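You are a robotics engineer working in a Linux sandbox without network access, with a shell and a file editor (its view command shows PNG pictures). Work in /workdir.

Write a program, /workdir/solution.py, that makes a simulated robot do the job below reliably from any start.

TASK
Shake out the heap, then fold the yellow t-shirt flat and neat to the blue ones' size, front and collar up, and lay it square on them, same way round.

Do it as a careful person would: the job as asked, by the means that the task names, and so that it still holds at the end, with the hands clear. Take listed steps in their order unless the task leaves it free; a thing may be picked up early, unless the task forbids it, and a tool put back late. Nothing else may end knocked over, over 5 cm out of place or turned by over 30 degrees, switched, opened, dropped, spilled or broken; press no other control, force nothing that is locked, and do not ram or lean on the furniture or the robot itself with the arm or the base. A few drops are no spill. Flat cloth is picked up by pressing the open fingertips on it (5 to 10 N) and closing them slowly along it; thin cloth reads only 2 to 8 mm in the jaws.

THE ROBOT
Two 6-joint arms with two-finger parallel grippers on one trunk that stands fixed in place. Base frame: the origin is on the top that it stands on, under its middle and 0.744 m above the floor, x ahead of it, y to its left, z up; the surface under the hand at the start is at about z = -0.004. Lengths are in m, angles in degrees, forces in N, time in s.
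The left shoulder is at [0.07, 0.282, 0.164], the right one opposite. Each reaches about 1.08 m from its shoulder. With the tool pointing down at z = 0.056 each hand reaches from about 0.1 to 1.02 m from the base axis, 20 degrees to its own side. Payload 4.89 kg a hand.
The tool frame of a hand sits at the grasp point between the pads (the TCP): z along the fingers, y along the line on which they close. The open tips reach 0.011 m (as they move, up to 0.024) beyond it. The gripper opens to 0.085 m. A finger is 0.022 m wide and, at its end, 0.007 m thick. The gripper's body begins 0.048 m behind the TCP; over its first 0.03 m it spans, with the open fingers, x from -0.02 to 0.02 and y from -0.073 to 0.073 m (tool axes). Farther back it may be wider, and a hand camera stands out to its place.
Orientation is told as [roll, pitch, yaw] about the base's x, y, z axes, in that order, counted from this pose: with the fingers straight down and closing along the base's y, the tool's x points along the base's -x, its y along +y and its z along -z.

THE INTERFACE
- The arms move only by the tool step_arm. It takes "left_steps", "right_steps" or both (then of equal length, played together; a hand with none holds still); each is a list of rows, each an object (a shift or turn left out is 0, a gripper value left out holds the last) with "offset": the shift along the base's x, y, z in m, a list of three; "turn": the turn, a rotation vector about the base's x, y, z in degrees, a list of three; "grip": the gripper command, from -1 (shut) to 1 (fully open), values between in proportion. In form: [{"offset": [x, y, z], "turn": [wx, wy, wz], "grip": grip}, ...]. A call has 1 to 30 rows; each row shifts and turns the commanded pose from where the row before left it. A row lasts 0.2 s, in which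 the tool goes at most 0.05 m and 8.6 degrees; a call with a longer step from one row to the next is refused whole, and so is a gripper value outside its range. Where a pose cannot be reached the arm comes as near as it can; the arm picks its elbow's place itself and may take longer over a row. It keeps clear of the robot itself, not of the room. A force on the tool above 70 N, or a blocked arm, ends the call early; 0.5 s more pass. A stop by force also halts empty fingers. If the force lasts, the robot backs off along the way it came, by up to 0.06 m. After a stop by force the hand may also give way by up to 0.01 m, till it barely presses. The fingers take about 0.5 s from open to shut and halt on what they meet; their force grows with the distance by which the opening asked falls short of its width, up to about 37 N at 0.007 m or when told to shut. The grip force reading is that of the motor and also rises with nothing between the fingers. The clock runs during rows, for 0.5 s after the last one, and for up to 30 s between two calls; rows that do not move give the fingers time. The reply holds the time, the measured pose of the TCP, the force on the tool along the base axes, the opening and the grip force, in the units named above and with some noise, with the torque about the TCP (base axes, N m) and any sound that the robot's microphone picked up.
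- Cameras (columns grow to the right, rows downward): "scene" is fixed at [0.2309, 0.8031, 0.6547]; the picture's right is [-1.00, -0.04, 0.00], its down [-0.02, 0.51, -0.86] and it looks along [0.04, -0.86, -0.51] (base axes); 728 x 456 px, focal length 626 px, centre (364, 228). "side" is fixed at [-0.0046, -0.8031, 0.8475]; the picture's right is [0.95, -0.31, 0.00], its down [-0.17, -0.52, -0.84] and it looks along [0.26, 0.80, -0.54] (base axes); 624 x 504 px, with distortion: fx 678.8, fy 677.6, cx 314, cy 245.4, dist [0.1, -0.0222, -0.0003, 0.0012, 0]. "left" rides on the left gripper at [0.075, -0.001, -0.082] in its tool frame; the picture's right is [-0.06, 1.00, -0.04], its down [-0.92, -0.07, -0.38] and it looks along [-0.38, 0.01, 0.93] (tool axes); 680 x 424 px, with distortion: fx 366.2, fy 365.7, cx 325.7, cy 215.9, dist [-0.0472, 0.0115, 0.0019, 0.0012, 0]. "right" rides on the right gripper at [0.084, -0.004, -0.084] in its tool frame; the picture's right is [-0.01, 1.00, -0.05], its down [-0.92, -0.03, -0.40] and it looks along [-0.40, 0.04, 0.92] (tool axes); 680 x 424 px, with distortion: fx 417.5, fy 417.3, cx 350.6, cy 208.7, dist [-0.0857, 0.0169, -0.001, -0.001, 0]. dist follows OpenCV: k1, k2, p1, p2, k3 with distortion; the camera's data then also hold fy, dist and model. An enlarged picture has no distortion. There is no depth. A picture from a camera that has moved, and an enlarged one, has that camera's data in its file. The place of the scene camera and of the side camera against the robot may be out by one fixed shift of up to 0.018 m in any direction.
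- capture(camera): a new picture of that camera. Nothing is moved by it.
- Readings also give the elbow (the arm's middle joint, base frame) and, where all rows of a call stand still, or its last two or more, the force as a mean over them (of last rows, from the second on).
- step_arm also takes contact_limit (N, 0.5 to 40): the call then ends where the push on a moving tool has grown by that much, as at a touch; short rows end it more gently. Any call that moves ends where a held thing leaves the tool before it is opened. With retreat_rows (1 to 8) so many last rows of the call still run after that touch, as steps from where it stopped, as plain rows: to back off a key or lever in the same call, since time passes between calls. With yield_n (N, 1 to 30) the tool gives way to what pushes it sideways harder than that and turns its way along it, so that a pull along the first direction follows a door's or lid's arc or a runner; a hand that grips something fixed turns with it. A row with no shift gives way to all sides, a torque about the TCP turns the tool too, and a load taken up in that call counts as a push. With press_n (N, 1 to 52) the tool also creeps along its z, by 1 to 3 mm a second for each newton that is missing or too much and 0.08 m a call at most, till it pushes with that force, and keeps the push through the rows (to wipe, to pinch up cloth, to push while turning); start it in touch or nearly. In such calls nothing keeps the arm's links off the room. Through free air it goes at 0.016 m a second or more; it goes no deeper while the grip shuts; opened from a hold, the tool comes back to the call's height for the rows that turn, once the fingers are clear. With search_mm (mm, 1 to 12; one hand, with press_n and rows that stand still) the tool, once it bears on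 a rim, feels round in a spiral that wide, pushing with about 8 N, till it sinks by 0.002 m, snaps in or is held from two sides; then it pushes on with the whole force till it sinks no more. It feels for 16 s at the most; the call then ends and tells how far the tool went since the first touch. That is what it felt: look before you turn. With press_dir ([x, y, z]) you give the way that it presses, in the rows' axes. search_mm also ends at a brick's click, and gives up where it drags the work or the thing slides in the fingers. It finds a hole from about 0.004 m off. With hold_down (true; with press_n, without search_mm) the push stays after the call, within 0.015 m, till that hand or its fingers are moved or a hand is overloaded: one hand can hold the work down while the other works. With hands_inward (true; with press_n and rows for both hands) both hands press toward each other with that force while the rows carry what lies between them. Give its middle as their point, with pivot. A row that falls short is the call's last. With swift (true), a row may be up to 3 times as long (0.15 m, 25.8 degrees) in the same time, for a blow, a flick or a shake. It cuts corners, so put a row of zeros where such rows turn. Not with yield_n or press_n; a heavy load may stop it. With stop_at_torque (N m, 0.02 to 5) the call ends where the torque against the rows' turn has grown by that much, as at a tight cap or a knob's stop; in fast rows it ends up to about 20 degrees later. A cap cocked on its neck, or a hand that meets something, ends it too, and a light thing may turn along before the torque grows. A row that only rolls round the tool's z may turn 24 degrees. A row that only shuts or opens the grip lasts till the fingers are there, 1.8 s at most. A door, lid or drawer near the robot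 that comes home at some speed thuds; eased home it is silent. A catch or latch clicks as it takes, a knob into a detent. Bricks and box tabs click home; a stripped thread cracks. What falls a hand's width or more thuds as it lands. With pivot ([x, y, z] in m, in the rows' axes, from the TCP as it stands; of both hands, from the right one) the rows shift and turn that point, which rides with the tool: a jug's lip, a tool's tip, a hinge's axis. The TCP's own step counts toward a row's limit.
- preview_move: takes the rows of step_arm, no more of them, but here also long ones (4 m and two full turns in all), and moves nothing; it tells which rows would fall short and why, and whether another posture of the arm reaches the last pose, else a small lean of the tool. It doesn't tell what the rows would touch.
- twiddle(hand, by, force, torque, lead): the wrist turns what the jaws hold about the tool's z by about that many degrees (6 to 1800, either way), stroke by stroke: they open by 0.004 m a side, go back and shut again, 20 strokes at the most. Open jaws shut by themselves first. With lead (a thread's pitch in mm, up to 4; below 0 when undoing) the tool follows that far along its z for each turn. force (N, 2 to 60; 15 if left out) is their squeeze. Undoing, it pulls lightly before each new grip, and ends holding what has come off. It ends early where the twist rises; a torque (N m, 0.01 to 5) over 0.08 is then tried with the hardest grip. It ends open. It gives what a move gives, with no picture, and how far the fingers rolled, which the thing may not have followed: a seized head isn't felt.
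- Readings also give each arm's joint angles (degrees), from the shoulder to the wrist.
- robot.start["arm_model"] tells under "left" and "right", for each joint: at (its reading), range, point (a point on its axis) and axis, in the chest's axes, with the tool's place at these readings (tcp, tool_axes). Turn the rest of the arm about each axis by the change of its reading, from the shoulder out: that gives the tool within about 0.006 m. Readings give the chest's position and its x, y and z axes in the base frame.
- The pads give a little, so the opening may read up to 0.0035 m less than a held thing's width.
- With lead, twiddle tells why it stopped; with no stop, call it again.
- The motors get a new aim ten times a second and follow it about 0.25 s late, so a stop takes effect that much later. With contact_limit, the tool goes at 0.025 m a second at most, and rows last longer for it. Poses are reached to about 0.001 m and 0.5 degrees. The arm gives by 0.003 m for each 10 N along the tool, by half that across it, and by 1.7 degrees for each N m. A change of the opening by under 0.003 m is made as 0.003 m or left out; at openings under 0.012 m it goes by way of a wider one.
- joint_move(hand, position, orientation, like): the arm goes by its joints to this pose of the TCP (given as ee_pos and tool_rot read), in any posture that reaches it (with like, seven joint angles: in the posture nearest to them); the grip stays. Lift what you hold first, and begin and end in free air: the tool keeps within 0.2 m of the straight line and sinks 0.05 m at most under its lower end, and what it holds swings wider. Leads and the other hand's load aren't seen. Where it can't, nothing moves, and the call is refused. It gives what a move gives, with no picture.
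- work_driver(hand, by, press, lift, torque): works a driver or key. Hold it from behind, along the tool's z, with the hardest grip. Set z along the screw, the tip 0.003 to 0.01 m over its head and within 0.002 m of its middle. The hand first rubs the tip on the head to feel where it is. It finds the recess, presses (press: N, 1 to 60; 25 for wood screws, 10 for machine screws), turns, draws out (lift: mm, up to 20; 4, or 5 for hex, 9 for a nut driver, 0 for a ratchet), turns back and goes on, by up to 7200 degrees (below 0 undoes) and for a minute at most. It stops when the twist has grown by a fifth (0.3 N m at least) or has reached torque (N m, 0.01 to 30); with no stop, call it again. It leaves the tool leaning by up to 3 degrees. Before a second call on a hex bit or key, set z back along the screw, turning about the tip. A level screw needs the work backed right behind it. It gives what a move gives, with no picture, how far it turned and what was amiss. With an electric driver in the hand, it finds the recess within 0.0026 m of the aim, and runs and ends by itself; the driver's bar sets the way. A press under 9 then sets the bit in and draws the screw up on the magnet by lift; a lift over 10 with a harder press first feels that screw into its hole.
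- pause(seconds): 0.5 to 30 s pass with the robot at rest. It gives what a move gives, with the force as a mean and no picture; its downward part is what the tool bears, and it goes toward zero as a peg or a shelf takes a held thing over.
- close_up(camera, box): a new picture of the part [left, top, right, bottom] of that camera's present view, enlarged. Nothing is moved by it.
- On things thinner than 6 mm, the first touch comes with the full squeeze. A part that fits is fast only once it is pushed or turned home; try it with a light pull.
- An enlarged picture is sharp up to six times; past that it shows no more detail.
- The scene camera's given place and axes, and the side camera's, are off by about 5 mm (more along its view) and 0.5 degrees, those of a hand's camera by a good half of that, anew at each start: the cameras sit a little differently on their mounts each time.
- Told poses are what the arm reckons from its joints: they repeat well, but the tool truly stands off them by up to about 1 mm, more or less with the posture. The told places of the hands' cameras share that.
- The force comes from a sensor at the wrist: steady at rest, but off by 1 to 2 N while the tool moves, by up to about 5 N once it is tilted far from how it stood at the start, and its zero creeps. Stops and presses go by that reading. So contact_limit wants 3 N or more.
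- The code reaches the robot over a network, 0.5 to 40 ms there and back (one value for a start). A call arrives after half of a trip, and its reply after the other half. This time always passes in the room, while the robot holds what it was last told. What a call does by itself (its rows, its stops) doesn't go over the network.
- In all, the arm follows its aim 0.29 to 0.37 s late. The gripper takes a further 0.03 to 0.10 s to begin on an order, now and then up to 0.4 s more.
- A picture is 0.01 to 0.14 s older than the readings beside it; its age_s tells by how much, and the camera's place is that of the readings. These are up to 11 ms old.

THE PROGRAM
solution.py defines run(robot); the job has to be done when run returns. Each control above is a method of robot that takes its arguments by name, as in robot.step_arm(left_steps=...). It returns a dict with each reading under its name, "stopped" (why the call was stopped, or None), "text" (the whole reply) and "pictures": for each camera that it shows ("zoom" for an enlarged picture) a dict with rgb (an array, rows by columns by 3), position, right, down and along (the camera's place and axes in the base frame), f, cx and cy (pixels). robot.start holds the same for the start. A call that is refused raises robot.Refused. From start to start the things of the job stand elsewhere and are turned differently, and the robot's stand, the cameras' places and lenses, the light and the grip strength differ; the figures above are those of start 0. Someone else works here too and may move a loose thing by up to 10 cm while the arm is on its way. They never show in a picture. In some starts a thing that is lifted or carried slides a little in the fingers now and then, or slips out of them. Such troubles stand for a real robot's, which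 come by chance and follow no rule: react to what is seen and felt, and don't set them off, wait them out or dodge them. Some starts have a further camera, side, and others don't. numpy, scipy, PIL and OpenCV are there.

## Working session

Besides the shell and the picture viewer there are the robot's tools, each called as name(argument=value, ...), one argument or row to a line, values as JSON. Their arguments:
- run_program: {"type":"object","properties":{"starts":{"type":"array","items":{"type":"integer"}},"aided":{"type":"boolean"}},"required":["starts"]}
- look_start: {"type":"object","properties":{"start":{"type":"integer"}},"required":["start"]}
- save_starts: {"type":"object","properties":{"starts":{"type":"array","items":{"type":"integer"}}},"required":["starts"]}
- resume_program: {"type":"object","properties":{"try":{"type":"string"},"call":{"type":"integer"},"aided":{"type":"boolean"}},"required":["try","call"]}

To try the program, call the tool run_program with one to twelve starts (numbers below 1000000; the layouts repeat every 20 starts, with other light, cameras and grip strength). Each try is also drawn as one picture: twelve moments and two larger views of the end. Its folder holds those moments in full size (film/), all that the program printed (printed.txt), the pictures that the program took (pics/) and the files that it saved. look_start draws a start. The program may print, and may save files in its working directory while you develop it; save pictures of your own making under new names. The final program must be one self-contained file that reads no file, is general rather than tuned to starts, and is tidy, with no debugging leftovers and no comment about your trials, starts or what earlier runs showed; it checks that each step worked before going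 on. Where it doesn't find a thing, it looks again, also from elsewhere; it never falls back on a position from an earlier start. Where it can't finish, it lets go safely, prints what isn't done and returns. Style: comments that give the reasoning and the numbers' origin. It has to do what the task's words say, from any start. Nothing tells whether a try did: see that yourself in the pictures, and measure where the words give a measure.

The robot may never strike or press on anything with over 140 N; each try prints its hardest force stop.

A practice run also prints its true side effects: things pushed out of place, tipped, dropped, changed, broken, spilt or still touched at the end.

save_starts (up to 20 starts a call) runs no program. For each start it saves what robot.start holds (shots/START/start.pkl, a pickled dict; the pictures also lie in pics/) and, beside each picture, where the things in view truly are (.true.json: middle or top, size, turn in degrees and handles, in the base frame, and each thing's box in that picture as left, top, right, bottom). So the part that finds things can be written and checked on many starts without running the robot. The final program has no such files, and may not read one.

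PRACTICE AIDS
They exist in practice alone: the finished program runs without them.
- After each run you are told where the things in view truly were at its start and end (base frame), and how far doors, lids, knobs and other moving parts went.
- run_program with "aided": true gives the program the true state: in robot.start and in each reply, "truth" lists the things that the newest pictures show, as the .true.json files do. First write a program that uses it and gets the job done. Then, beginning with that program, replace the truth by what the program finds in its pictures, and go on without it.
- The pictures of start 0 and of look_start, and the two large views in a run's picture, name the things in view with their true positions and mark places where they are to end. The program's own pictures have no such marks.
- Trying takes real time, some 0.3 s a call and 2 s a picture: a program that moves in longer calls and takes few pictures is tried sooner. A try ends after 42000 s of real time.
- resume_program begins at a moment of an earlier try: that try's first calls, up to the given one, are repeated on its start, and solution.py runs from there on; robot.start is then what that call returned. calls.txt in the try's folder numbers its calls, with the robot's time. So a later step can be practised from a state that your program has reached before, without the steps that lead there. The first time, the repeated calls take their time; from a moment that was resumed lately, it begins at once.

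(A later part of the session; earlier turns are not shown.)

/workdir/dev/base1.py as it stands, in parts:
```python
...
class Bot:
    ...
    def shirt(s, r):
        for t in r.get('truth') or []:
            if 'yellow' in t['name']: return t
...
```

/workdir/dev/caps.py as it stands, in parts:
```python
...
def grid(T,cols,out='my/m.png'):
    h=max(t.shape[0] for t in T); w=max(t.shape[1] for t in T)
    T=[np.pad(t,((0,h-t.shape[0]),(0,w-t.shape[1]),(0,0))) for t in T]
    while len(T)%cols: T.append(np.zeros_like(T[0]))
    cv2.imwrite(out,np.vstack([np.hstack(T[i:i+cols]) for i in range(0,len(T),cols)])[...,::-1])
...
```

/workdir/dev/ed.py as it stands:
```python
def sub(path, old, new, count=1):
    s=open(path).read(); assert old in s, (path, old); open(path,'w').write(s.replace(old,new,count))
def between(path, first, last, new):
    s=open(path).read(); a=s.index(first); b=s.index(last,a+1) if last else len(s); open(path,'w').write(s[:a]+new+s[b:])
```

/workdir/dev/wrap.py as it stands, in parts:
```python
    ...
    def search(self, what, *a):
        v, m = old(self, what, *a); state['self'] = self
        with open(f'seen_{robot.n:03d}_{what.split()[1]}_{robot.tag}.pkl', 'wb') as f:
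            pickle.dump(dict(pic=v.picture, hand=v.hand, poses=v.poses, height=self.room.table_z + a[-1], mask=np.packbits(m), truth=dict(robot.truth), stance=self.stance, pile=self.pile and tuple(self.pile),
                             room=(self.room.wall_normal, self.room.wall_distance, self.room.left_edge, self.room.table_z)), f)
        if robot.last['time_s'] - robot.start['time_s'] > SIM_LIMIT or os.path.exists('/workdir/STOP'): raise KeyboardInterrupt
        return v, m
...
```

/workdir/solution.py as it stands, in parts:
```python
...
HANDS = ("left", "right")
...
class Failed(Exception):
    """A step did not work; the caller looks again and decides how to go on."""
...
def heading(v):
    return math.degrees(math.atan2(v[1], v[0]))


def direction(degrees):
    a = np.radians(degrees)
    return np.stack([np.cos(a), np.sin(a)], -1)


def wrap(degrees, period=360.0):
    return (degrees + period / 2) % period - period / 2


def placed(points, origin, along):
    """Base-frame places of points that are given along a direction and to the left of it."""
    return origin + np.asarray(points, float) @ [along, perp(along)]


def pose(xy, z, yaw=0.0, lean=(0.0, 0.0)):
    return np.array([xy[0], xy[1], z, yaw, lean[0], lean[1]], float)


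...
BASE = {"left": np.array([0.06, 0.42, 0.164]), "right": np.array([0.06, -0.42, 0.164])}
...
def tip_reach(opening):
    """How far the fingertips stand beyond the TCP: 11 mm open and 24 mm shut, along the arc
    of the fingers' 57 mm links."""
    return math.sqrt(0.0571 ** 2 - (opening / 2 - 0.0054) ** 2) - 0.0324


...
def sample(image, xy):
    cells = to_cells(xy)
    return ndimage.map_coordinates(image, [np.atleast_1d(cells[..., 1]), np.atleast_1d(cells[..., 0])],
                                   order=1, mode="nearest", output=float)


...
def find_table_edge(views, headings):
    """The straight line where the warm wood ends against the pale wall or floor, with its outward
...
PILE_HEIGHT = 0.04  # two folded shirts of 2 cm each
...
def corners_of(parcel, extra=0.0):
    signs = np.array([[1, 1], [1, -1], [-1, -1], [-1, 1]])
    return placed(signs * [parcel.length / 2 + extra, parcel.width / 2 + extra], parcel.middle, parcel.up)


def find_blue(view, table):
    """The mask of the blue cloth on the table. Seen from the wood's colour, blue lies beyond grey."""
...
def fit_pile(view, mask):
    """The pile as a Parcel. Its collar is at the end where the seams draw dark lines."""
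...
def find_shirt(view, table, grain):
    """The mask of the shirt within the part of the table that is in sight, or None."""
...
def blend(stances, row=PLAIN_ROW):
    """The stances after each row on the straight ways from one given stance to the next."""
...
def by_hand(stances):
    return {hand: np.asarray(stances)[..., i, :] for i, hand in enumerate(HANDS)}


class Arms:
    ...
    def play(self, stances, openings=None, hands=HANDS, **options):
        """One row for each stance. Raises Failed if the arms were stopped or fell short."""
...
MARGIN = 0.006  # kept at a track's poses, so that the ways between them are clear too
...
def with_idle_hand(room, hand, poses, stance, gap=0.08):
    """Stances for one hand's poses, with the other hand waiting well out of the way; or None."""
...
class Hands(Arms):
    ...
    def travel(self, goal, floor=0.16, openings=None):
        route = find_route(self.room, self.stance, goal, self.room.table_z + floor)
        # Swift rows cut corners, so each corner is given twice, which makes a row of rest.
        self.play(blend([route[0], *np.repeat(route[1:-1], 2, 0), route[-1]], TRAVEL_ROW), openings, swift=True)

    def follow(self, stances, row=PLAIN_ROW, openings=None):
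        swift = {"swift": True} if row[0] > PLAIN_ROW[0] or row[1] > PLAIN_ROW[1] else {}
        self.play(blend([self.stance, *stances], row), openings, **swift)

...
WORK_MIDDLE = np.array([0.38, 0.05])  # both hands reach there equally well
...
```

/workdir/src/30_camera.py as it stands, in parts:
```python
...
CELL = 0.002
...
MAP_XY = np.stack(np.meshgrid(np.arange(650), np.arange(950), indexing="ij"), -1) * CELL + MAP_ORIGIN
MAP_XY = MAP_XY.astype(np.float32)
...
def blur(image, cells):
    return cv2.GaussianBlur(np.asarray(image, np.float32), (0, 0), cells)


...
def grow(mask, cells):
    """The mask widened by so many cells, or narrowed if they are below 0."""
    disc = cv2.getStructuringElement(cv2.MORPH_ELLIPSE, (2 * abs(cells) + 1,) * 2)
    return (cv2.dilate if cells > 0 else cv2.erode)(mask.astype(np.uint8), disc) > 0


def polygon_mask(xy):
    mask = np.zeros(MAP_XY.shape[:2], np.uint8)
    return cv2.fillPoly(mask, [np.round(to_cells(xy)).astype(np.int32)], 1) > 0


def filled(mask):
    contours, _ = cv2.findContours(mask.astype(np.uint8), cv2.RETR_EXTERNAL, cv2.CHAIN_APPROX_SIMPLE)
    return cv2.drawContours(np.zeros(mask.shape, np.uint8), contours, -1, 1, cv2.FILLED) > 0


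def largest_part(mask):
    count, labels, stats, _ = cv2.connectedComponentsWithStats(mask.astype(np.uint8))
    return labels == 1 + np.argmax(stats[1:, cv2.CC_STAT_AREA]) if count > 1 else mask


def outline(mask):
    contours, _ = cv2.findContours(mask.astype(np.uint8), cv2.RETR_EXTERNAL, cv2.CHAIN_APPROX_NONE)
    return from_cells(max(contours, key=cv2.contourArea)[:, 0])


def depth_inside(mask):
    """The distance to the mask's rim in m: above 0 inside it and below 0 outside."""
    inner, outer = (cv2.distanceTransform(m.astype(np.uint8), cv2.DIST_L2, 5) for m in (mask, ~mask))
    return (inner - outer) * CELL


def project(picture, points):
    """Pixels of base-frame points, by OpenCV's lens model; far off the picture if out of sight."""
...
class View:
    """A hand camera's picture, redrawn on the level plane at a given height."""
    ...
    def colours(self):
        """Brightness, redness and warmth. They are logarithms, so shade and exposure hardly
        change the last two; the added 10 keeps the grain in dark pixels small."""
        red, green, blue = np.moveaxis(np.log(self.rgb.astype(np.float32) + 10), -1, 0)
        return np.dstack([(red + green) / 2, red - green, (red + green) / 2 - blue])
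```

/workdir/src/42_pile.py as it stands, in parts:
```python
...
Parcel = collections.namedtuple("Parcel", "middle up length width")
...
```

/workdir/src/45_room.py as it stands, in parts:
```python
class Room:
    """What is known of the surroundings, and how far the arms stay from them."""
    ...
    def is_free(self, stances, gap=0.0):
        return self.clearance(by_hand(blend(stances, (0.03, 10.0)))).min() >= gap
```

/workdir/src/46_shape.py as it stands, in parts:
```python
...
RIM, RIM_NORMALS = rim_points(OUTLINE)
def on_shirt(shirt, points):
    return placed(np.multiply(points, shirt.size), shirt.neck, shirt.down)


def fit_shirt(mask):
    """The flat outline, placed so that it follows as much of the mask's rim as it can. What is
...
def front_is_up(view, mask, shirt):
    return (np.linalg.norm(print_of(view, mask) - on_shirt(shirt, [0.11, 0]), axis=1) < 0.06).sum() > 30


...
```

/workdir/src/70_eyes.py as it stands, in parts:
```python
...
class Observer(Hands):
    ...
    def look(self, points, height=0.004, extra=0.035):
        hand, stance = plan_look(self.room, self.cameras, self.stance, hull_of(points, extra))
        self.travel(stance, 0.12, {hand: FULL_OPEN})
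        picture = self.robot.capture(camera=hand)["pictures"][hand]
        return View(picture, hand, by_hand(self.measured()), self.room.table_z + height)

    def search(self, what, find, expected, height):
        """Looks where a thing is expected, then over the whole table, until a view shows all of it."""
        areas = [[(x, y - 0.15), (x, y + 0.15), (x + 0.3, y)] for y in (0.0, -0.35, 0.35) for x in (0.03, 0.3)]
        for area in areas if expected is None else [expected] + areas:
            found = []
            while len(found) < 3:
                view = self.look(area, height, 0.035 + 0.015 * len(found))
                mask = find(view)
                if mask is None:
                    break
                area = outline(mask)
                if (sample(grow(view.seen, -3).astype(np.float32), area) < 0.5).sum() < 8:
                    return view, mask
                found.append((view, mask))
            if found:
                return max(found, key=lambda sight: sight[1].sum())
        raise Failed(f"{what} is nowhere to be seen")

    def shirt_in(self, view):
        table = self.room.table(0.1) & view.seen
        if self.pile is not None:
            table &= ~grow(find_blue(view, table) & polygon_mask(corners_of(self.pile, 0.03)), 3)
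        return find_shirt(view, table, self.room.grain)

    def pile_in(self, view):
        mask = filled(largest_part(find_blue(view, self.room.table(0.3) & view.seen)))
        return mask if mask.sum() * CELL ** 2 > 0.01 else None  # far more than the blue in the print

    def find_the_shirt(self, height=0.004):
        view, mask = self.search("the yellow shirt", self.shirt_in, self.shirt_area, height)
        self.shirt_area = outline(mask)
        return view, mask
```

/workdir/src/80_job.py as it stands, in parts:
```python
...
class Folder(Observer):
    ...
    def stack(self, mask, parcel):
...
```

```bash
cd /workdir && for f in ed.py proxy.py wrap.py fake.py lib.py caps.py lg.sh r45.py; do echo "#### $f"; cat dev/$f; done
```

```text
#### ed.py
def sub(path, old, new, count=1):
    s=open(path).read(); assert old in s, (path, old); open(path,'w').write(s.replace(old,new,count))
def between(path, first, last, new):
    s=open(path).read(); a=s.index(first); b=s.index(last,a+1) if last else len(s); open(path,'w').write(s[:a]+new+s[b:])
#### proxy.py

import os, pickle, time
def start_no(): return int(os.getcwd().split('start')[-1].split('_')[0])
class Proxy:
    def __init__(s, r):
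        s.r = r; s.start = r.start; s.Refused = r.Refused; s.t0 = time.time(); s.n = 0; s.f = open('log.txt', 'w'); s.last = r.start; s.tag = ''
        s.truth = {}; s.note(r.start)
        pickle.dump(r.start, open('start.pkl', 'wb'))
    def note(s, r):
        tr = r.get('truth') or []
        for t in tr:
            if 'yellow' in t['name']: s.truth['shirt'] = t
        bl = sorted([t for t in tr if 'blue' in t['name']], key=lambda t: -t['top_z'])
        if bl: s.truth['pile'] = bl[0]
    def log(s, *a): print(f'[{time.time()-s.t0:5.0f} {s.last["time_s"]:6.1f} #{s.n}]', *a, flush=True, file=s.f)
    def step_arm(s, **kw):
        r = s.last = s.r.step_arm(**kw); s.n += 1
        n = len(kw.get('left_steps') or kw.get('right_steps'))
        extra = [l for l in r['text'].split('\n') if not l.startswith(('time_s', 'left_', 'right_', 'chest', 'left joints', 'right joints'))]
        s.log(f'  {n}r', *[f'{k}={v}' for k, v in kw.items() if 'steps' not in k], *[f"{h[0]}:{r[h+'_ee_pos']} F{r[h+'_ft_force']} o{r[h+'_opening']*1000:.1f}".replace(', ', ',') for h in HANDS], *extra)
        return r
    def preview_move(s, **kw):
        s.n += 1; return s.r.preview_move(**kw)
    def pause(s, **kw):
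        s.n += 1; s.last = s.r.pause(**kw); return s.last
    def capture(s, camera):
        r = s.r.capture(camera=camera); s.n += 1; s.note(r)
        with open(f'cap_{s.n:03d}_{camera}_{s.tag}.pkl', 'wb') as f: pickle.dump({'pic': r['pictures'][camera], 'truth': r.get('truth'), 'last': {k: v for k, v in s.last.items() if k != 'pictures'}}, f)
        t = s.truth.get('shirt')
        s.log('  cap', camera, s.tag, *([t['own_corners'], t['neck'], t['lies_open'], t['top_z']] if t and r.get('truth') else []))
        return r
    def snap(s, tag, *cams):
        old, s.tag = s.tag, tag
        for c in cams or ('scene', 'side'):
            if c in s.start['pictures'] or c in HANDS or not s.start['pictures']: s.capture(c)
        s.tag = old
    def close_up(s, camera, box):
        r = s.r.close_up(camera=camera, box=box); s.n += 1
        with open(f'cap_{s.n:03d}_{camera}_zoom{s.tag}.pkl', 'wb') as f: pickle.dump({'pic': r['pictures']['zoom'], 'truth': r.get('truth'), 'last': {k: v for k, v in s.last.items() if k != 'pictures'}}, f)
        s.log('  zoom', camera, box, r['pictures']['zoom']['rgb'].shape)
        return r
#### wrap.py

# ---- development wrapper: logs and keeps what the program saw
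import traceback
_run = run
def _short(x):
    if isinstance(x, np.ndarray): return np.round(x, 3).tolist() if x.size < 13 else f'<{x.shape}>'
    if isinstance(x, (float, np.floating)): return round(float(x), 3)
    if isinstance(x, (tuple, list)): return [_short(y) for y in x] if len(x) < 8 else f'<{len(x)}>'
    return x if isinstance(x, (int, str, bool, type(None), np.bool_)) else type(x).__name__
def run(robot):
    robot = Proxy(robot); G = globals(); state = {}
    def traced(owner, name, tag=False):
        f = G[name] if owner is None else getattr(owner, name)
        def g(*a, **k):
            t = time.process_time()
            if tag: robot.tag = name; robot.log('>>', name, *[_short(x) for x in a[1:] if not isinstance(x, View) and not (isinstance(x, np.ndarray) and x.size > 12)])
            r = f(*a, **k); robot.log('==', name, _short(r), f'cpu {time.process_time() - t:.1f}'); return r
        G.__setitem__(name, g) if owner is None else setattr(owner, name, g)
    for n in TRACE_F: traced(None, n)
    for n in TRACE_M: traced(Folder, n)
    for n in TRACE_T: traced(Folder, n, True)
    old = Folder.search
    def search(self, what, *a):
        v, m = old(self, what, *a); state['self'] = self
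        with open(f'seen_{robot.n:03d}_{what.split()[1]}_{robot.tag}.pkl', 'wb') as f:
            pickle.dump(dict(pic=v.picture, hand=v.hand, poses=v.poses, height=self.room.table_z + a[-1], mask=np.packbits(m), truth=dict(robot.truth), stance=self.stance, pile=self.pile and tuple(self.pile),
                             room=(self.room.wall_normal, self.room.wall_distance, self.room.left_edge, self.room.table_z)), f)
        if robot.last['time_s'] - robot.start['time_s'] > SIM_LIMIT or os.path.exists('/workdir/STOP'): raise KeyboardInterrupt
        return v, m
    Folder.search = search
    for n, cams in SNAPS.items():
        def mk(f, n=n, cams=cams):
            def g(self, *a, **k):
                try: return f(self, *a, **k)
                finally: robot.snap(n, *cams)
            return g
        setattr(Folder, n, mk(getattr(Folder, n)))
    try: G.get('dev_run', _run)(robot)
    except KeyboardInterrupt: robot.log('TIME LIMIT')
    except Exception: robot.log('EXC', traceback.format_exc())
    robot.log('END')
TRACE_F = ['fit_pile']
TRACE_M = ['best_laying', 'pull_taut', 'ready_to_fold', 'planned']
TRACE_T = ['draw_out', 'spread_by_ends', 'lay_flat', 'recover', 'fold_over', 'stack']
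SNAPS = {'shake': ('scene',)}
SIM_LIMIT = 190
#### fake.py
# kinematic stand-in for the robot, to catch programming errors: shows a fixed table picture
exec(open('/workdir/dev/lib.py').read())
class Fake:
    Refused=RuntimeError
    def __init__(s,k):
        s.start=pickle.load(open(f'/workdir/shots/{k}/start.pkl','rb')); s.r={a:b for a,b in s.start.items() if a!='pictures'}; s.r['text']=''
        s.cams={h:HandCamera(s.start['pictures'][h],poses_of(s.r)[h]) for h in HANDS}
        vs=[load_view(f)[0] for p in ('005_left','008_left','003_right','009_right') for f in glob.glob(f'/workdir/runs/006_start{k}/cap_{p}*.pkl')]
        num=sum(v.rgb*(blur(grow(v.seen,-12),6)[...,None]*v.seen[...,None]*3**i+1e-6) for i,v in enumerate(vs)); den=sum(blur(grow(v.seen,-12),6)[...,None]*v.seen[...,None]*3**i+1e-6 for i,v in enumerate(vs)); s.map=(num/den).astype(np.uint8)
    def step_arm(s,left_steps=None,right_steps=None,swift=False,contact_limit=None):
        s.r['stopped']=None
        for h,rows in (('left',left_steps),('right',right_steps)):
            for row in rows or []:
                assert np.linalg.norm(row['offset'])<=0.05*(3 if swift else 1) and np.linalg.norm(row['turn'])<=8.6*(3 if swift else 1),row
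                s.r[h+'_ee_pos']=(np.array(s.r[h+'_ee_pos'])+row['offset']).round(4).tolist()
                s.r[h+'_tool_rot']=(Rotation.from_rotvec(row['turn'],degrees=True)*Rotation.from_euler('xyz',s.r[h+'_tool_rot'],degrees=True)).as_euler('xyz',degrees=True).tolist()
                if 'grip' in row: s.r[h+'_opening']=max(0.002,(row['grip']+1)/2*0.085)
                if contact_limit and s.r[h+'_ee_pos'][2]<0.02: s.r['stopped']='touch'; break
        s.r['time_s']+=0.2*len(left_steps or right_steps)+0.5; return dict(s.r)
    def capture(s,camera):
        if camera not in HANDS: return dict(pictures={camera:s.start['pictures'][camera]})
        p=s.cams[camera].at(poses_of(s.r)[camera]); p['dist']=[0]*5; H,W=p['rgb'].shape[:2]; u,v=np.meshgrid(np.arange(W),np.arange(H))
        d=((u-p['cx'])/p['f'])[...,None]*p['right']+((v-p['cy'])/p.get('fy',p['f']))[...,None]*p['down']+p['along']
        xy=p['position'][:2]-d[...,:2]/d[...,2:]*p['position'][2]; p['rgb']=np.clip(cv2.remap(s.map,to_cells(xy).astype(np.float32),None,cv2.INTER_LINEAR)+np.random.normal(size=(H,W,3))*1.5,0,255).astype(np.uint8)
        return dict(pictures={camera:p})
os.makedirs('/tmp/fake_start1',exist_ok=True); os.chdir('/tmp/fake_start1'); os.system('rm -f *')
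G={}; exec(open('/workdir/solution.py').read(),G); G['SIM_LIMIT']=float(sys.argv[2]); G['run'](Fake(int(sys.argv[1])))
#### lib.py
import glob, pickle, json, sys, time, os
for _f in sorted(glob.glob('/workdir/src/*.py')):
    exec(compile(open(_f).read(), _f, 'exec'))
sys.path.insert(0,'/workdir/dev')
from caps import grid
np.set_printoptions(precision=3, suppress=True, linewidth=200)
def pose_from(p, rpy):
    R = Rotation.from_euler('xyz', rpy, degrees=True); z = R.apply(UP)
    lean = unit(z[:2]) * math.degrees(math.acos(min(1, z[2])))
    rest = Rotation.from_rotvec([-lean[1], lean[0], 0], degrees=True).inv() * R
    return pose(p, p[2], rest.as_rotvec(degrees=True)[2], lean)
def poses_of(r): return {h: pose_from(r[h+'_ee_pos'], r[h+'_tool_rot']) for h in HANDS}
WALLS=[(-10,.709),(14,.621),(7.5,.741),(14.5,.669),(11,.629),(-2.5,.739),(-5.5,.703),(4,.729),(32,.563),(4.5,.703),(-2,.725),(9,.737),(8,.707),(-4.5,.739),(0,.663),(-8,.715),(-12.5,.663),(-10,.721),(3,.711),(-5,.651)]
import re
def start_of(f): return int(re.search(r'start(\d+)',f)[1])
def load_view(f, z=0.0):
    d=pickle.load(open(f,'rb')); hand='left' if '_left_' in f else 'right'
    return View(d['pic'],hand,poses_of(d['last']),z), d
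def crop(im, box=(0.05,0.75,-0.2,0.6)):
    (c0,r0),(c1,r1)=np.round(to_cells([[box[0],box[2]],[box[1],box[3]]])).astype(int); return im[r0:r1,c0:c1]
def gray(a,lo,hi): return np.repeat((np.clip((a-lo)/(hi-lo),0,1)*255).astype(np.uint8)[...,None],3,-1)
def table_of(f,v):
    a,dist=WALLS[start_of(f)%20]; n=direction(a)
    t=(MAP_XY@n<dist-0.012)&(MAP_XY[...,0]>-0.06)&(MAP_XY[...,1]>-0.55)&(np.linalg.norm(MAP_XY,axis=-1)>0.07)
    for h in HANDS: t&=np.abs(MAP_XY-BASE[h][:2]).max(-1)>0.108
    e=find_table_edge([v],[a+90])
    if e[2]>0.05: t&=MAP_XY@e[0]<e[1]-0.012
    return t&v.seen,perp(n)
def shirt_of(f,z=0.0):
    v,d=load_view(f,z); t,g=table_of(f,v); p=find_blue(v,t); p=grow(largest_part(p),0) if grow(p,-12).any() else p&False
    return v,d,find_shirt(v,t&~grow(p,3),g),p
def sub(path, old, new, count=1):
    s=open(path).read(); assert old in s, (path, old); open(path,'w').write(s.replace(old,new,count))
#### caps.py
import sys, glob, pickle, re, numpy as np, cv2
sys.path.insert(0,'/workdir/dev')
from vis0 import project
def tile(f, w, marks=True):
    d=pickle.load(open(f,'rb')); im=d['pic']['rgb'].copy()
    if marks:
      for t in d.get('truth') or []:
        if 'own_corners' in t:
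            for p,c in zip(t['own_corners']+[t['neck']],[(255,0,0),(255,0,255),(0,255,0),(0,255,255),(0,0,255)]):
                uv=project(d['pic'],p)
                if np.isfinite(uv).all(): cv2.circle(im,tuple(int(v) for v in uv),4,c,1)
    im=cv2.resize(im,(w,int(w*im.shape[0]/im.shape[1])),interpolation=cv2.INTER_AREA if w<im.shape[1] else cv2.INTER_CUBIC)
    h=int(w*0.624); out=np.zeros((h,w,3),np.uint8)
    if im.shape[0]>h+2: im=cv2.resize(im,(int(w*h/im.shape[0]),h))
    out[:im.shape[0],:im.shape[1]]=im[:h]
    cv2.putText(out,re.sub(r'.*runs/|\.pkl|cap_','',f),(3,14),0,0.5,(255,0,0),1)
    return out
def grid(T,cols,out='my/m.png'):
    h=max(t.shape[0] for t in T); w=max(t.shape[1] for t in T)
    T=[np.pad(t,((0,h-t.shape[0]),(0,w-t.shape[1]),(0,0))) for t in T]
    while len(T)%cols: T.append(np.zeros_like(T[0]))
    cv2.imwrite(out,np.vstack([np.hstack(T[i:i+cols]) for i in range(0,len(T),cols)])[...,::-1])
if __name__=='__main__':
    grid([tile(f,int(sys.argv[2])) for f in sys.argv[3:]],int(sys.argv[1]))
#### lg.sh
grep "cap left\|cap right tdone\|[0-9]r \|Parcel" $1/log.txt | sed 's/the right forearm.*//; s/hardest press.*//; s/np.float64//g' | cut -c1-${2:-200}
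#### r45.py

ZT = -0.0035
PILE = Parcel(np.array([0.468, -0.169]), direction(6.5), 0.214, 0.18)
def setup(robot):
    robot = Proxy(robot)
    robot.last = robot.pause(seconds=0.5); robot.start = dict(robot.last, pictures={h: robot.capture(h)['pictures'][h] for h in HANDS}); robot.start['pictures'].update(scene=1, side=1)
    b = Observer(robot); b.room = Room(direction(-2.5), 0.739); b.room.table_z = ZT; b.room.left_edge = 0.6; b.pile = PILE
    b.room.space = depth_inside(b.room.table() & ~polygon_mask(corners_of(PILE))); b.shirt_area = np.array([[0.33, 0.42], [0.5, 0.45], [0.55, 0], [0.38, 0]])
    return robot, b
def do_fold(b, robot, tr, tag):
    plan = plan_tracks(b.room, tr, b.stance); robot.log(tag, plan.cost, plan.hands)
    b.pinch(plan); robot.snap(tag + 'shut', *plan.hands)
    b.follow(plan.stances[3:-1], (0.04, 12)); robot.snap(tag + 'over', *plan.hands, 'side')
    b.let_go(plan); robot.tag = tag + 'done'
    return b.find_the_shirt(0.012)
def do_transfer(b, robot, tr):
    plan = plan_tracks(b.room, tr, b.stance); robot.log('t', plan.cost, plan.hands)
    b.pinch(plan); robot.snap('tshut', *plan.hands)
    b.follow([*plan.stances[3:6], plan.stances[5]], (0.048, 12)); robot.snap('thang', 'side', 'scene')
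    b.follow(plan.stances[6:8], (0.03, 8.3)); robot.snap('tmid', 'side', 'scene')
    b.follow(plan.stances[8:-1], (0.03, 8.3)); robot.snap('tover', 'side', 'scene'); b.let_go(plan, 0.03)
    robot.tag = 'tdone'; v = b.look(corners_of(PILE), 0.055); robot.snap('end', 'side', 'scene'); robot.close_up(camera=v.hand, box=[170, 50, 510, 350])
```

```bash
cd /workdir && cat > /tmp/e.py <<'EOF'
exec(open('dev/ed.py').read())
s=open('src/45_room.py').read()
open('src/45_room.py','w').write('''

# ---------------------------------------------------------------------------- the room
# The arms stand on square plates 0.2 m wide, and the camera mast on a round foot between them.
FEET = (np.abs(np.abs(MAP_XY - [0.06, 0]) - [0, 0.42]).max(-1) < 0.104) | (np.linalg.norm(MAP_XY, axis=-1) < 0.055)


'''+s)
sub('src/30_camera.py','def outline(mask):','''def area_of(mask):
    return mask.sum() * CELL ** 2


def outline(mask):''')
between('src/70_eyes.py','    def shirt_in',None,'''    def shirt_in(self, view):
        table = self.room.table(0.25) & view.seen
        table &= ~grow(grow(FEET, 6) & (blur(view.colours()[..., 2], 1.0) < 0.3), 3)  # bare metal isn't warm
        blue = find_blue(view, table)
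        # The print on the yellow shirt has some blue too, but no patch of it is 5 cm across.
        pile = blue & (grow(grow(blue, -12), 24) | polygon_mask(corners_of(self.pile, 0.03)))
        self.pile_moved = area_of(pile & ~polygon_mask(corners_of(self.pile, 0.04))) > 0.001
        return find_shirt(view, table & ~grow(pile, 3), self.room.grain)

    def pile_in(self, view):
        mask = filled(largest_part(find_blue(view, self.room.table(0.3) & view.seen & ~FEET)))
        return mask if area_of(mask) > 0.01 else None  # far more than the blue in the print

    def find_the_shirt(self, height=0.004):
        view, mask = self.search("the yellow shirt", self.shirt_in, self.shirt_area, height)
        self.shirt_area = outline(mask)
        if self.pile_moved:
            self.find_the_pile()
        return view, mask

    def find_the_pile(self):
        expected = None if self.pile is None else corners_of(self.pile)
        self.pile = fit_pile(*self.search("the blue pile", self.pile_in, expected, PILE_HEIGHT))
        self.room.space = depth_inside(self.room.table() & ~FEET & ~polygon_mask(corners_of(self.pile)))

    def find_the_table(self):
        """The wall shows in the hands' first pictures. A look into the far left corner confirms it,
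        and shows where the table ends on the left."""
        poses = by_hand(self.stance)
        views = [View(self.cameras[hand].picture, hand, poses, 0.0) for hand in HANDS]
        normal, distance, length = find_table_edge(views, np.arange(-50, 50, 0.5))
        if length < 0.1:  # too little of it is in sight, so only the place of the hands is known to be free
            normal, distance = direction(0.0), self.stance[:, 0].max() + 0.1
        self.room = Room(normal, distance)
        views.append(self.look(placed([[distance, 0.2], [distance, 0.6], [0.3, 0.6]], 0, normal), 0.0))
        normal, distance, length = find_table_edge(views, np.arange(-50, 50, 0.5))
        if length >= 0.1:
            self.room = Room(normal, distance)
        _, distance, length = find_table_edge(views, [heading(self.room.grain)])
        if length >= 0.05:
            self.room.left_edge = max(self.room.left_edge, distance)

    def touch_the_table(self, shirt_mask):
        """Feels the table's height, at a bare spot near the shirt."""
        bare = MAP_XY[::10, ::10][np.minimum(self.room.space, -depth_inside(shirt_mask))[::10, ::10] > 0.09]
        for spot in bare[np.argsort(np.linalg.norm(bare - WORK_MIDDLE, axis=1))]:
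            hand = "left" if spot[1] > 0 else "right"
            # The stand's height varies by 1 cm, so the tips go from 1.6 cm over its level to as far under it.
            way = [pose(spot, tip_reach(0.04) + z, heading(spot - BASE[hand][:2])) for z in (0.04, 0.016, -0.016)]
            stances = with_idle_hand(self.room, hand, way, self.stance)
            if stances is not None and self.room.is_free(stances[:2], MARGIN):
                self.travel(stances[0], 0.16, {hand: 0.04})
                self.follow(stances[1:2])
                self.play(blend(stances[1:], (0.004, 1.0)), hands=[hand], contact_limit=4.0)
                if self.reading["stopped"]:
                    self.room.table_z = by_hand(self.stance)[hand][2] - tip_reach(0.04)
                    self.follow(stances[:1])
                    return
                self.follow(stances[:1])
        raise Failed("the table's top can't be felt")
''')
EOF
python3 /tmp/e.py && cat src/*.py dev/proxy.py dev/wrap.py > solution.py && time python3 dev/fake.py 4 45; cut -c1-220 /tmp/fake_start1/log.txt
```

```text
[    0    1.7 #1]   6r swift=True l:[0.3806,0.4673,0.5294] F[0.0,0.0,0.0] o85.0 r:[0.3942,-0.4971,0.3489] F[0.0,0.0,0.0] o85.1 
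[    0    1.7 #2]   cap left 
[    2    3.2 #3]   5r swift=True l:[0.3806,0.4673,0.5294] F[0.0,0.0,0.0] o85.0 r:[0.2942,-0.0081,0.3659] F[0.0,0.0,0.0] o85.0 
[    2    3.2 #4]   cap right 
[    2    4.3 #5]   3r swift=True l:[0.3806,0.4673,0.5294] F[0.0,0.0,0.0] o85.0 r:[0.2933,-0.2646,0.3713] F[0.0,0.0,0.0] o85.0 
[    2    4.3 #6]   cap right 
[    2    4.3 #6] == fit_pile [[0.283, -0.273], [0.972, 0.233], 0.201, 0.17] cpu 0.1
[    4    5.4 #7]   3r swift=True l:[0.3806,0.4673,0.5294] F[0.0,0.0,0.0] o85.0 r:[0.2942,-0.0081,0.3659] F[0.0,0.0,0.0] o85.0 
[    4    5.4 #8]   cap right 
[    7    7.1 #9]   6r swift=True l:[0.2492,-0.0721,0.371] F[0.0,0.0,0.0] o85.0 r:[0.5528,-0.3333,0.2501] F[0.0,0.0,0.0] o85.0 
[    7    7.1 #10]   cap left 
[   10    8.0 #11]   2r swift=True l:[0.3306,-0.0719,0.3758] F[0.0,0.0,0.0] o85.0 r:[0.5528,-0.5069,0.2501] F[0.0,0.0,0.0] o85.0 
[   10    8.0 #12]   cap left 
[   11    9.5 #13]   5r swift=True l:[0.3804,0.0496,0.0632] F[0.0,0.0,0.0] o40.0 r:[0.5528,-0.5069,0.2501] F[0.0,0.0,0.0] o85.0 
[   11   10.2 #14]   1r l:[0.3804,0.0496,0.0392] F[0.0,0.0,0.0] o40.0 r:[0.5528,-0.5069,0.2501] F[0.0,0.0,0.0] o85.0 
[   11   12.3 #15]   8r contact_limit=4.0 l:[0.3804,0.0496,0.0192] F[0.0,0.0,0.0] o40.0 r:[0.5528,-0.5069,0.2501] F[0.0,0.0,0.0] o85.0 
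[   11   13.0 #16]   1r l:[0.38,0.05,0.0628] F[0.0,0.0,0.0] o40.0 r:[0.5524,-0.5068,0.25] F[0.0,0.0,0.0] o85.0 
[   12   14.5 #17]   5r swift=True l:[0.2702,-0.0637,0.366] F[0.0,0.0,0.0] o85.0 r:[0.5524,-0.5068,0.25] F[0.0,0.0,0.0] o85.0 
[   12   14.5 #18]   cap left 
[   15   15.2 #19]   1r swift=True l:[0.191,-0.0646,0.369] F[0.0,0.0,0.0] o85.0 r:[0.5524,-0.5068,0.25] F[0.0,0.0,0.0] o85.0 
[   16   15.2 #20]   cap left 
[   19   15.9 #21]   1r swift=True l:[0.198,-0.0646,0.449] F[0.0,0.0,0.0] o85.0 r:[0.5524,-0.5068,0.25] F[0.0,0.0,0.0] o85.0 
[   19   15.9 #22]   cap left 
[   19   15.9 #22] >> draw_out [0.0, 0.0] 0.04
[   20   15.9 #22] == best_laying [[0.897, ['left'], '<(11, 2, 6)>'], [[[[0.248, -0.133], [0.483, -0.876], 0.04]], [0.503, -0.162], [0.5, -0.866]]] cpu 0.0
[   20   18.0 #23]   8r swift=True l:[0.243,-0.124,0.0686] F[0.0,0.0,0.0] o60.0 r:[0.5524,-0.5068,0.25] F[0.0,0.0,0.0] o85.0 
[   20   19.1 #24]   3r l:[0.243,-0.124,0.0186] F[0.0,0.0,0.0] o60.0 r:[0.5524,-0.5068,0.25] F[0.0,0.0,0.0] o85.0 
[   20   20.4 #25]   4r l:[0.2294,-0.0994,0.0196] F[0.0,0.0,0.0] o2.0 r:[0.5524,-0.5068,0.25] F[0.0,0.0,0.0] o85.0 
[   20   23.1 #26]   11r swift=True l:[0.2425,0.2882,0.5606] F[0.0,0.0,0.0] o2.0 r:[0.5524,-0.5068,0.25] F[0.0,0.0,0.0] o85.0 
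[   20   24.8 #27]   6r swift=True l:[0.2425,0.2882,0.5606] F[0.0,0.0,0.0] o2.0 r:[0.5524,-0.5068,0.25] F[0.0,0.0,0.0] o85.0 
[   20   24.8 #28]   cap scene shake
[   20   28.1 #29]   14r swift=True l:[0.5029,-0.1703,0.0349] F[0.0,0.0,0.0] o2.0 r:[0.5524,-0.5068,0.25] F[0.0,0.0,0.0] o85.0 
[   20   29.4 #30]   4r l:[0.5127,-0.1975,0.0844] F[0.0,0.0,0.0] o22.0 r:[0.5524,-0.5068,0.25] F[0.0,0.0,0.0] o85.0 
[   20   29.4 #30] == draw_out [0.5, -0.866] cpu 0.8
[   20   31.3 #31]   7r swift=True l:[0.3472,0.0175,0.449] F[0.0,0.0,0.0] o85.0 r:[0.5524,-0.5068,0.25] F[0.0,0.0,0.0] o85.0 
[   20   31.3 #32]   cap left draw_out
[   23   32.2 #33]   2r swift=True l:[0.2914,0.0303,0.3982] F[0.0,0.0,0.0] o85.0 r:[0.5524,-0.5068,0.25] F[0.0,0.0,0.0] o85.0 
[   23   32.2 #34]   cap left draw_out
[   26   33.1 #35]   2r swift=True l:[0.1306,-0.0511,0.369] F[0.0,0.0,0.0] o85.0 r:[0.5524,-0.5068,0.25] F[0.0,0.0,0.0] o85.0 
[   26   33.1 #36]   cap left draw_out
[   27   33.1 #36] >> draw_out [0.5, -0.866] 0.028
[   27   33.1 #36] == best_laying [[0.806, ['left'], '<(11, 2, 6)>'], [[[[0.144, 0.079], [-0.065, 0.998], 0.028]], [0.443, -0.187], [0.259, -0.966]]] cpu 0.1
[   27   34.6 #37]   5r swift=True l:[0.154,0.0767,0.0698] F[0.0,0.0,0.0] o48.0 r:[0.5524,-0.5068,0.25] F[0.0,0.0,0.0] o85.0 
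[   27   35.7 #38]   3r l:[0.1488,0.0764,0.0203] F[0.0,0.0,0.0] o48.0 r:[0.5524,-0.5068,0.25] F[0.0,0.0,0.0] o85.0 
[   27   37.0 #39]   4r l:[0.1502,0.0544,0.0213] F[0.0,0.0,0.0] o2.0 r:[0.5524,-0.5068,0.25] F[0.0,0.0,0.0] o85.0 
[   27   39.7 #40]   11r swift=True l:[0.3098,0.3123,0.5615] F[0.0,0.0,0.0] o2.0 r:[0.5524,-0.5068,0.25] F[0.0,0.0,0.0] o85.0 
[   27   41.4 #41]   6r swift=True l:[0.3098,0.3123,0.5615] F[0.0,0.0,0.0] o2.0 r:[0.5524,-0.5068,0.25] F[0.0,0.0,0.0] o85.0 
[   27   41.4 #42]   cap scene shake
[   27   44.7 #43]   14r swift=True l:[0.4456,-0.1938,0.033] F[0.0,0.0,0.0] o2.0 r:[0.5524,-0.5068,0.25] F[0.0,0.0,0.0] o85.0 
[   27   46.0 #44]   4r l:[0.4533,-0.2227,0.083] F[0.0,0.0,0.0] o22.0 r:[0.5524,-0.5068,0.25] F[0.0,0.0,0.0] o85.0 
[   27   46.0 #44] == draw_out [0.259, -0.966] cpu 0.1
[   27   48.1 #45]   8r swift=True l:[0.3447,0.0167,0.6083] F[0.0,0.0,0.0] o85.0 r:[0.5524,-0.5068,0.25] F[0.0,0.0,0.0] o85.0 
[   27   48.1 #46]   cap left draw_out
[   30   49.6 #47]   5r swift=True l:[0.3287,-0.0703,0.3743] F[0.0,0.0,0.0] o85.0 r:[0.5524,-0.5068,0.25] F[0.0,0.0,0.0] o85.0 
[   30   49.6 #48]   cap left draw_out
[   33   50.5 #49]   2r swift=True l:[0.1695,-0.0707,0.3681] F[0.0,0.0,0.0] o85.0 r:[0.454,-0.4894,0.25] F[0.0,0.0,0.0] o85.0 
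[   33   50.5 #50]   cap left draw_out
[   33   50.5 #50] TIME LIMIT
[   33   50.5 #50] END
real	0m34.342s
user	0m33.381s
sys	0m0.540s
```

```bash
cd /workdir && cat > dev/seen.py <<'EOF'
# viewer for seen_*.pkl: COLS R SCALE files -> my/m.png
exec(open('/workdir/dev/lib.py').read())
def load_seen(f):
    d=pickle.load(open(f,'rb')); v=View(d['pic'],d['hand'],d['poses'],d['height'])
    m=np.unpackbits(d['mask'])[:MAP_XY[...,0].size].reshape(MAP_XY.shape[:2])>0
    return v,m,d
def room_of(d):
    r=Room(*d['room'][:2]); r.left_edge,r.table_z=d['room'][2:]
    if d['pile']: r.space=depth_inside(r.table()&~FEET&~polygon_mask(corners_of(Parcel(*d['pile']))))
    return r
def draw(f,R,S,fit=True,mask=None,vd=None):
    v,m,d=vd or load_seen(f)
    if mask is not None: m=mask
    o=outline(m); c=(o.min(0)+o.max(0))/2
    n=int(2*R/CELL*S); g=(np.arange(n)+0.5)/n*2*R-R
    xy=np.stack(np.meshgrid(c[0]-g,c[1]-g,indexing='ij'),-1)
    px=project(v.picture,np.dstack([xy,np.full((n,n),d['height'])])).astype(np.float32)
    im=cv2.remap(v.picture['rgb'],px,None,cv2.INTER_CUBIC)
    P=lambda p: np.round(((c-np.asarray(p)[...,:2]+R)/(2*R)*n)[...,::-1]).astype(np.int32)
    for p in P(o)[::2]: cv2.circle(im,tuple(map(int,p)),0,(255,0,0),-1)
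    txt=re.sub(r'.*runs/\d+_start|\.pkl|seen_|yellow_','',f)
    if 'yellow' in f and fit:
        s=fit_shirt(m); t2=f'a{area_of(m):.3f} m{s.matched.sum()} s{s.size:.2f} F{int(front_is_up(v,m,s))}'
        if s.matched.sum()>60:
            for p,k in zip(P(on_shirt(s,RIM)),s.matched): cv2.circle(im,tuple(map(int,p)),1,(0,255,0) if k else (0,0,0),-1)
        cv2.putText(im,t2,(3,n-5),0,0.42,(255,255,255),1)
    t=d['truth'].get('shirt')
    if t:
        for p,col in zip(t['own_corners']+[t['neck']],[(255,0,0),(255,0,255),(0,200,0),(0,255,255),(0,0,255)]): cv2.circle(im,tuple(map(int,P(p))),4,col,1)
    cv2.putText(im,txt,(3,12),0,0.42,(255,255,255),1)
    return im
if __name__=='__main__':
    grid([draw(f,float(sys.argv[2]),float(sys.argv[3])) for f in sys.argv[4:]],int(sys.argv[1]))
EOF
python3 dev/seen.py 4 0.3 1.2 /tmp/fake_start1/seen*
```

```text
(no output)
```

View /workdir/my/m.png

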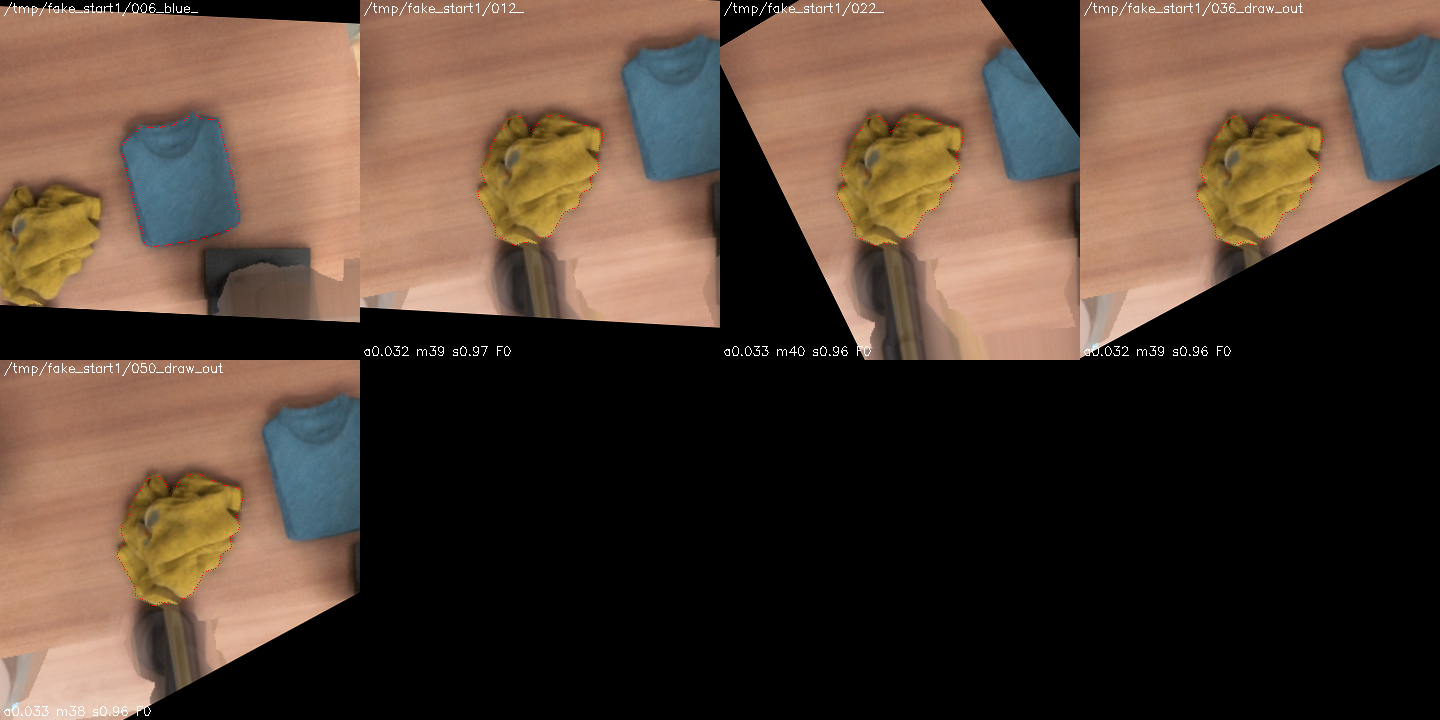

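```bash
cd /workdir && cat > /tmp/e.py <<'EOF'
exec(open('dev/ed.py').read())
sub('src/70_eyes.py','''(sample(grow(view.seen, -3).astype(np.float32), area) < 0.5).sum() < 8:''','''(sample(np.float32(grow(view.seen, -3) | grow(FEET, 20)), area) < 0.5).sum() < 8:''')
EOF
python3 /tmp/e.py && cat > dev/build.sh <<'EOF'
cd /workdir && cat src/*.py dev/proxy.py dev/wrap.py "$@" > solution.py && python3 -c "import ast;ast.parse(open('/workdir/solution.py').read())"
EOF
sh dev/build.sh; rm -f STOP; free -m
```

```text
               total        used        free      shared  buff/cache   available
Mem:            3984         348        3481          13         377        3636
Swap:              0           0           0
```

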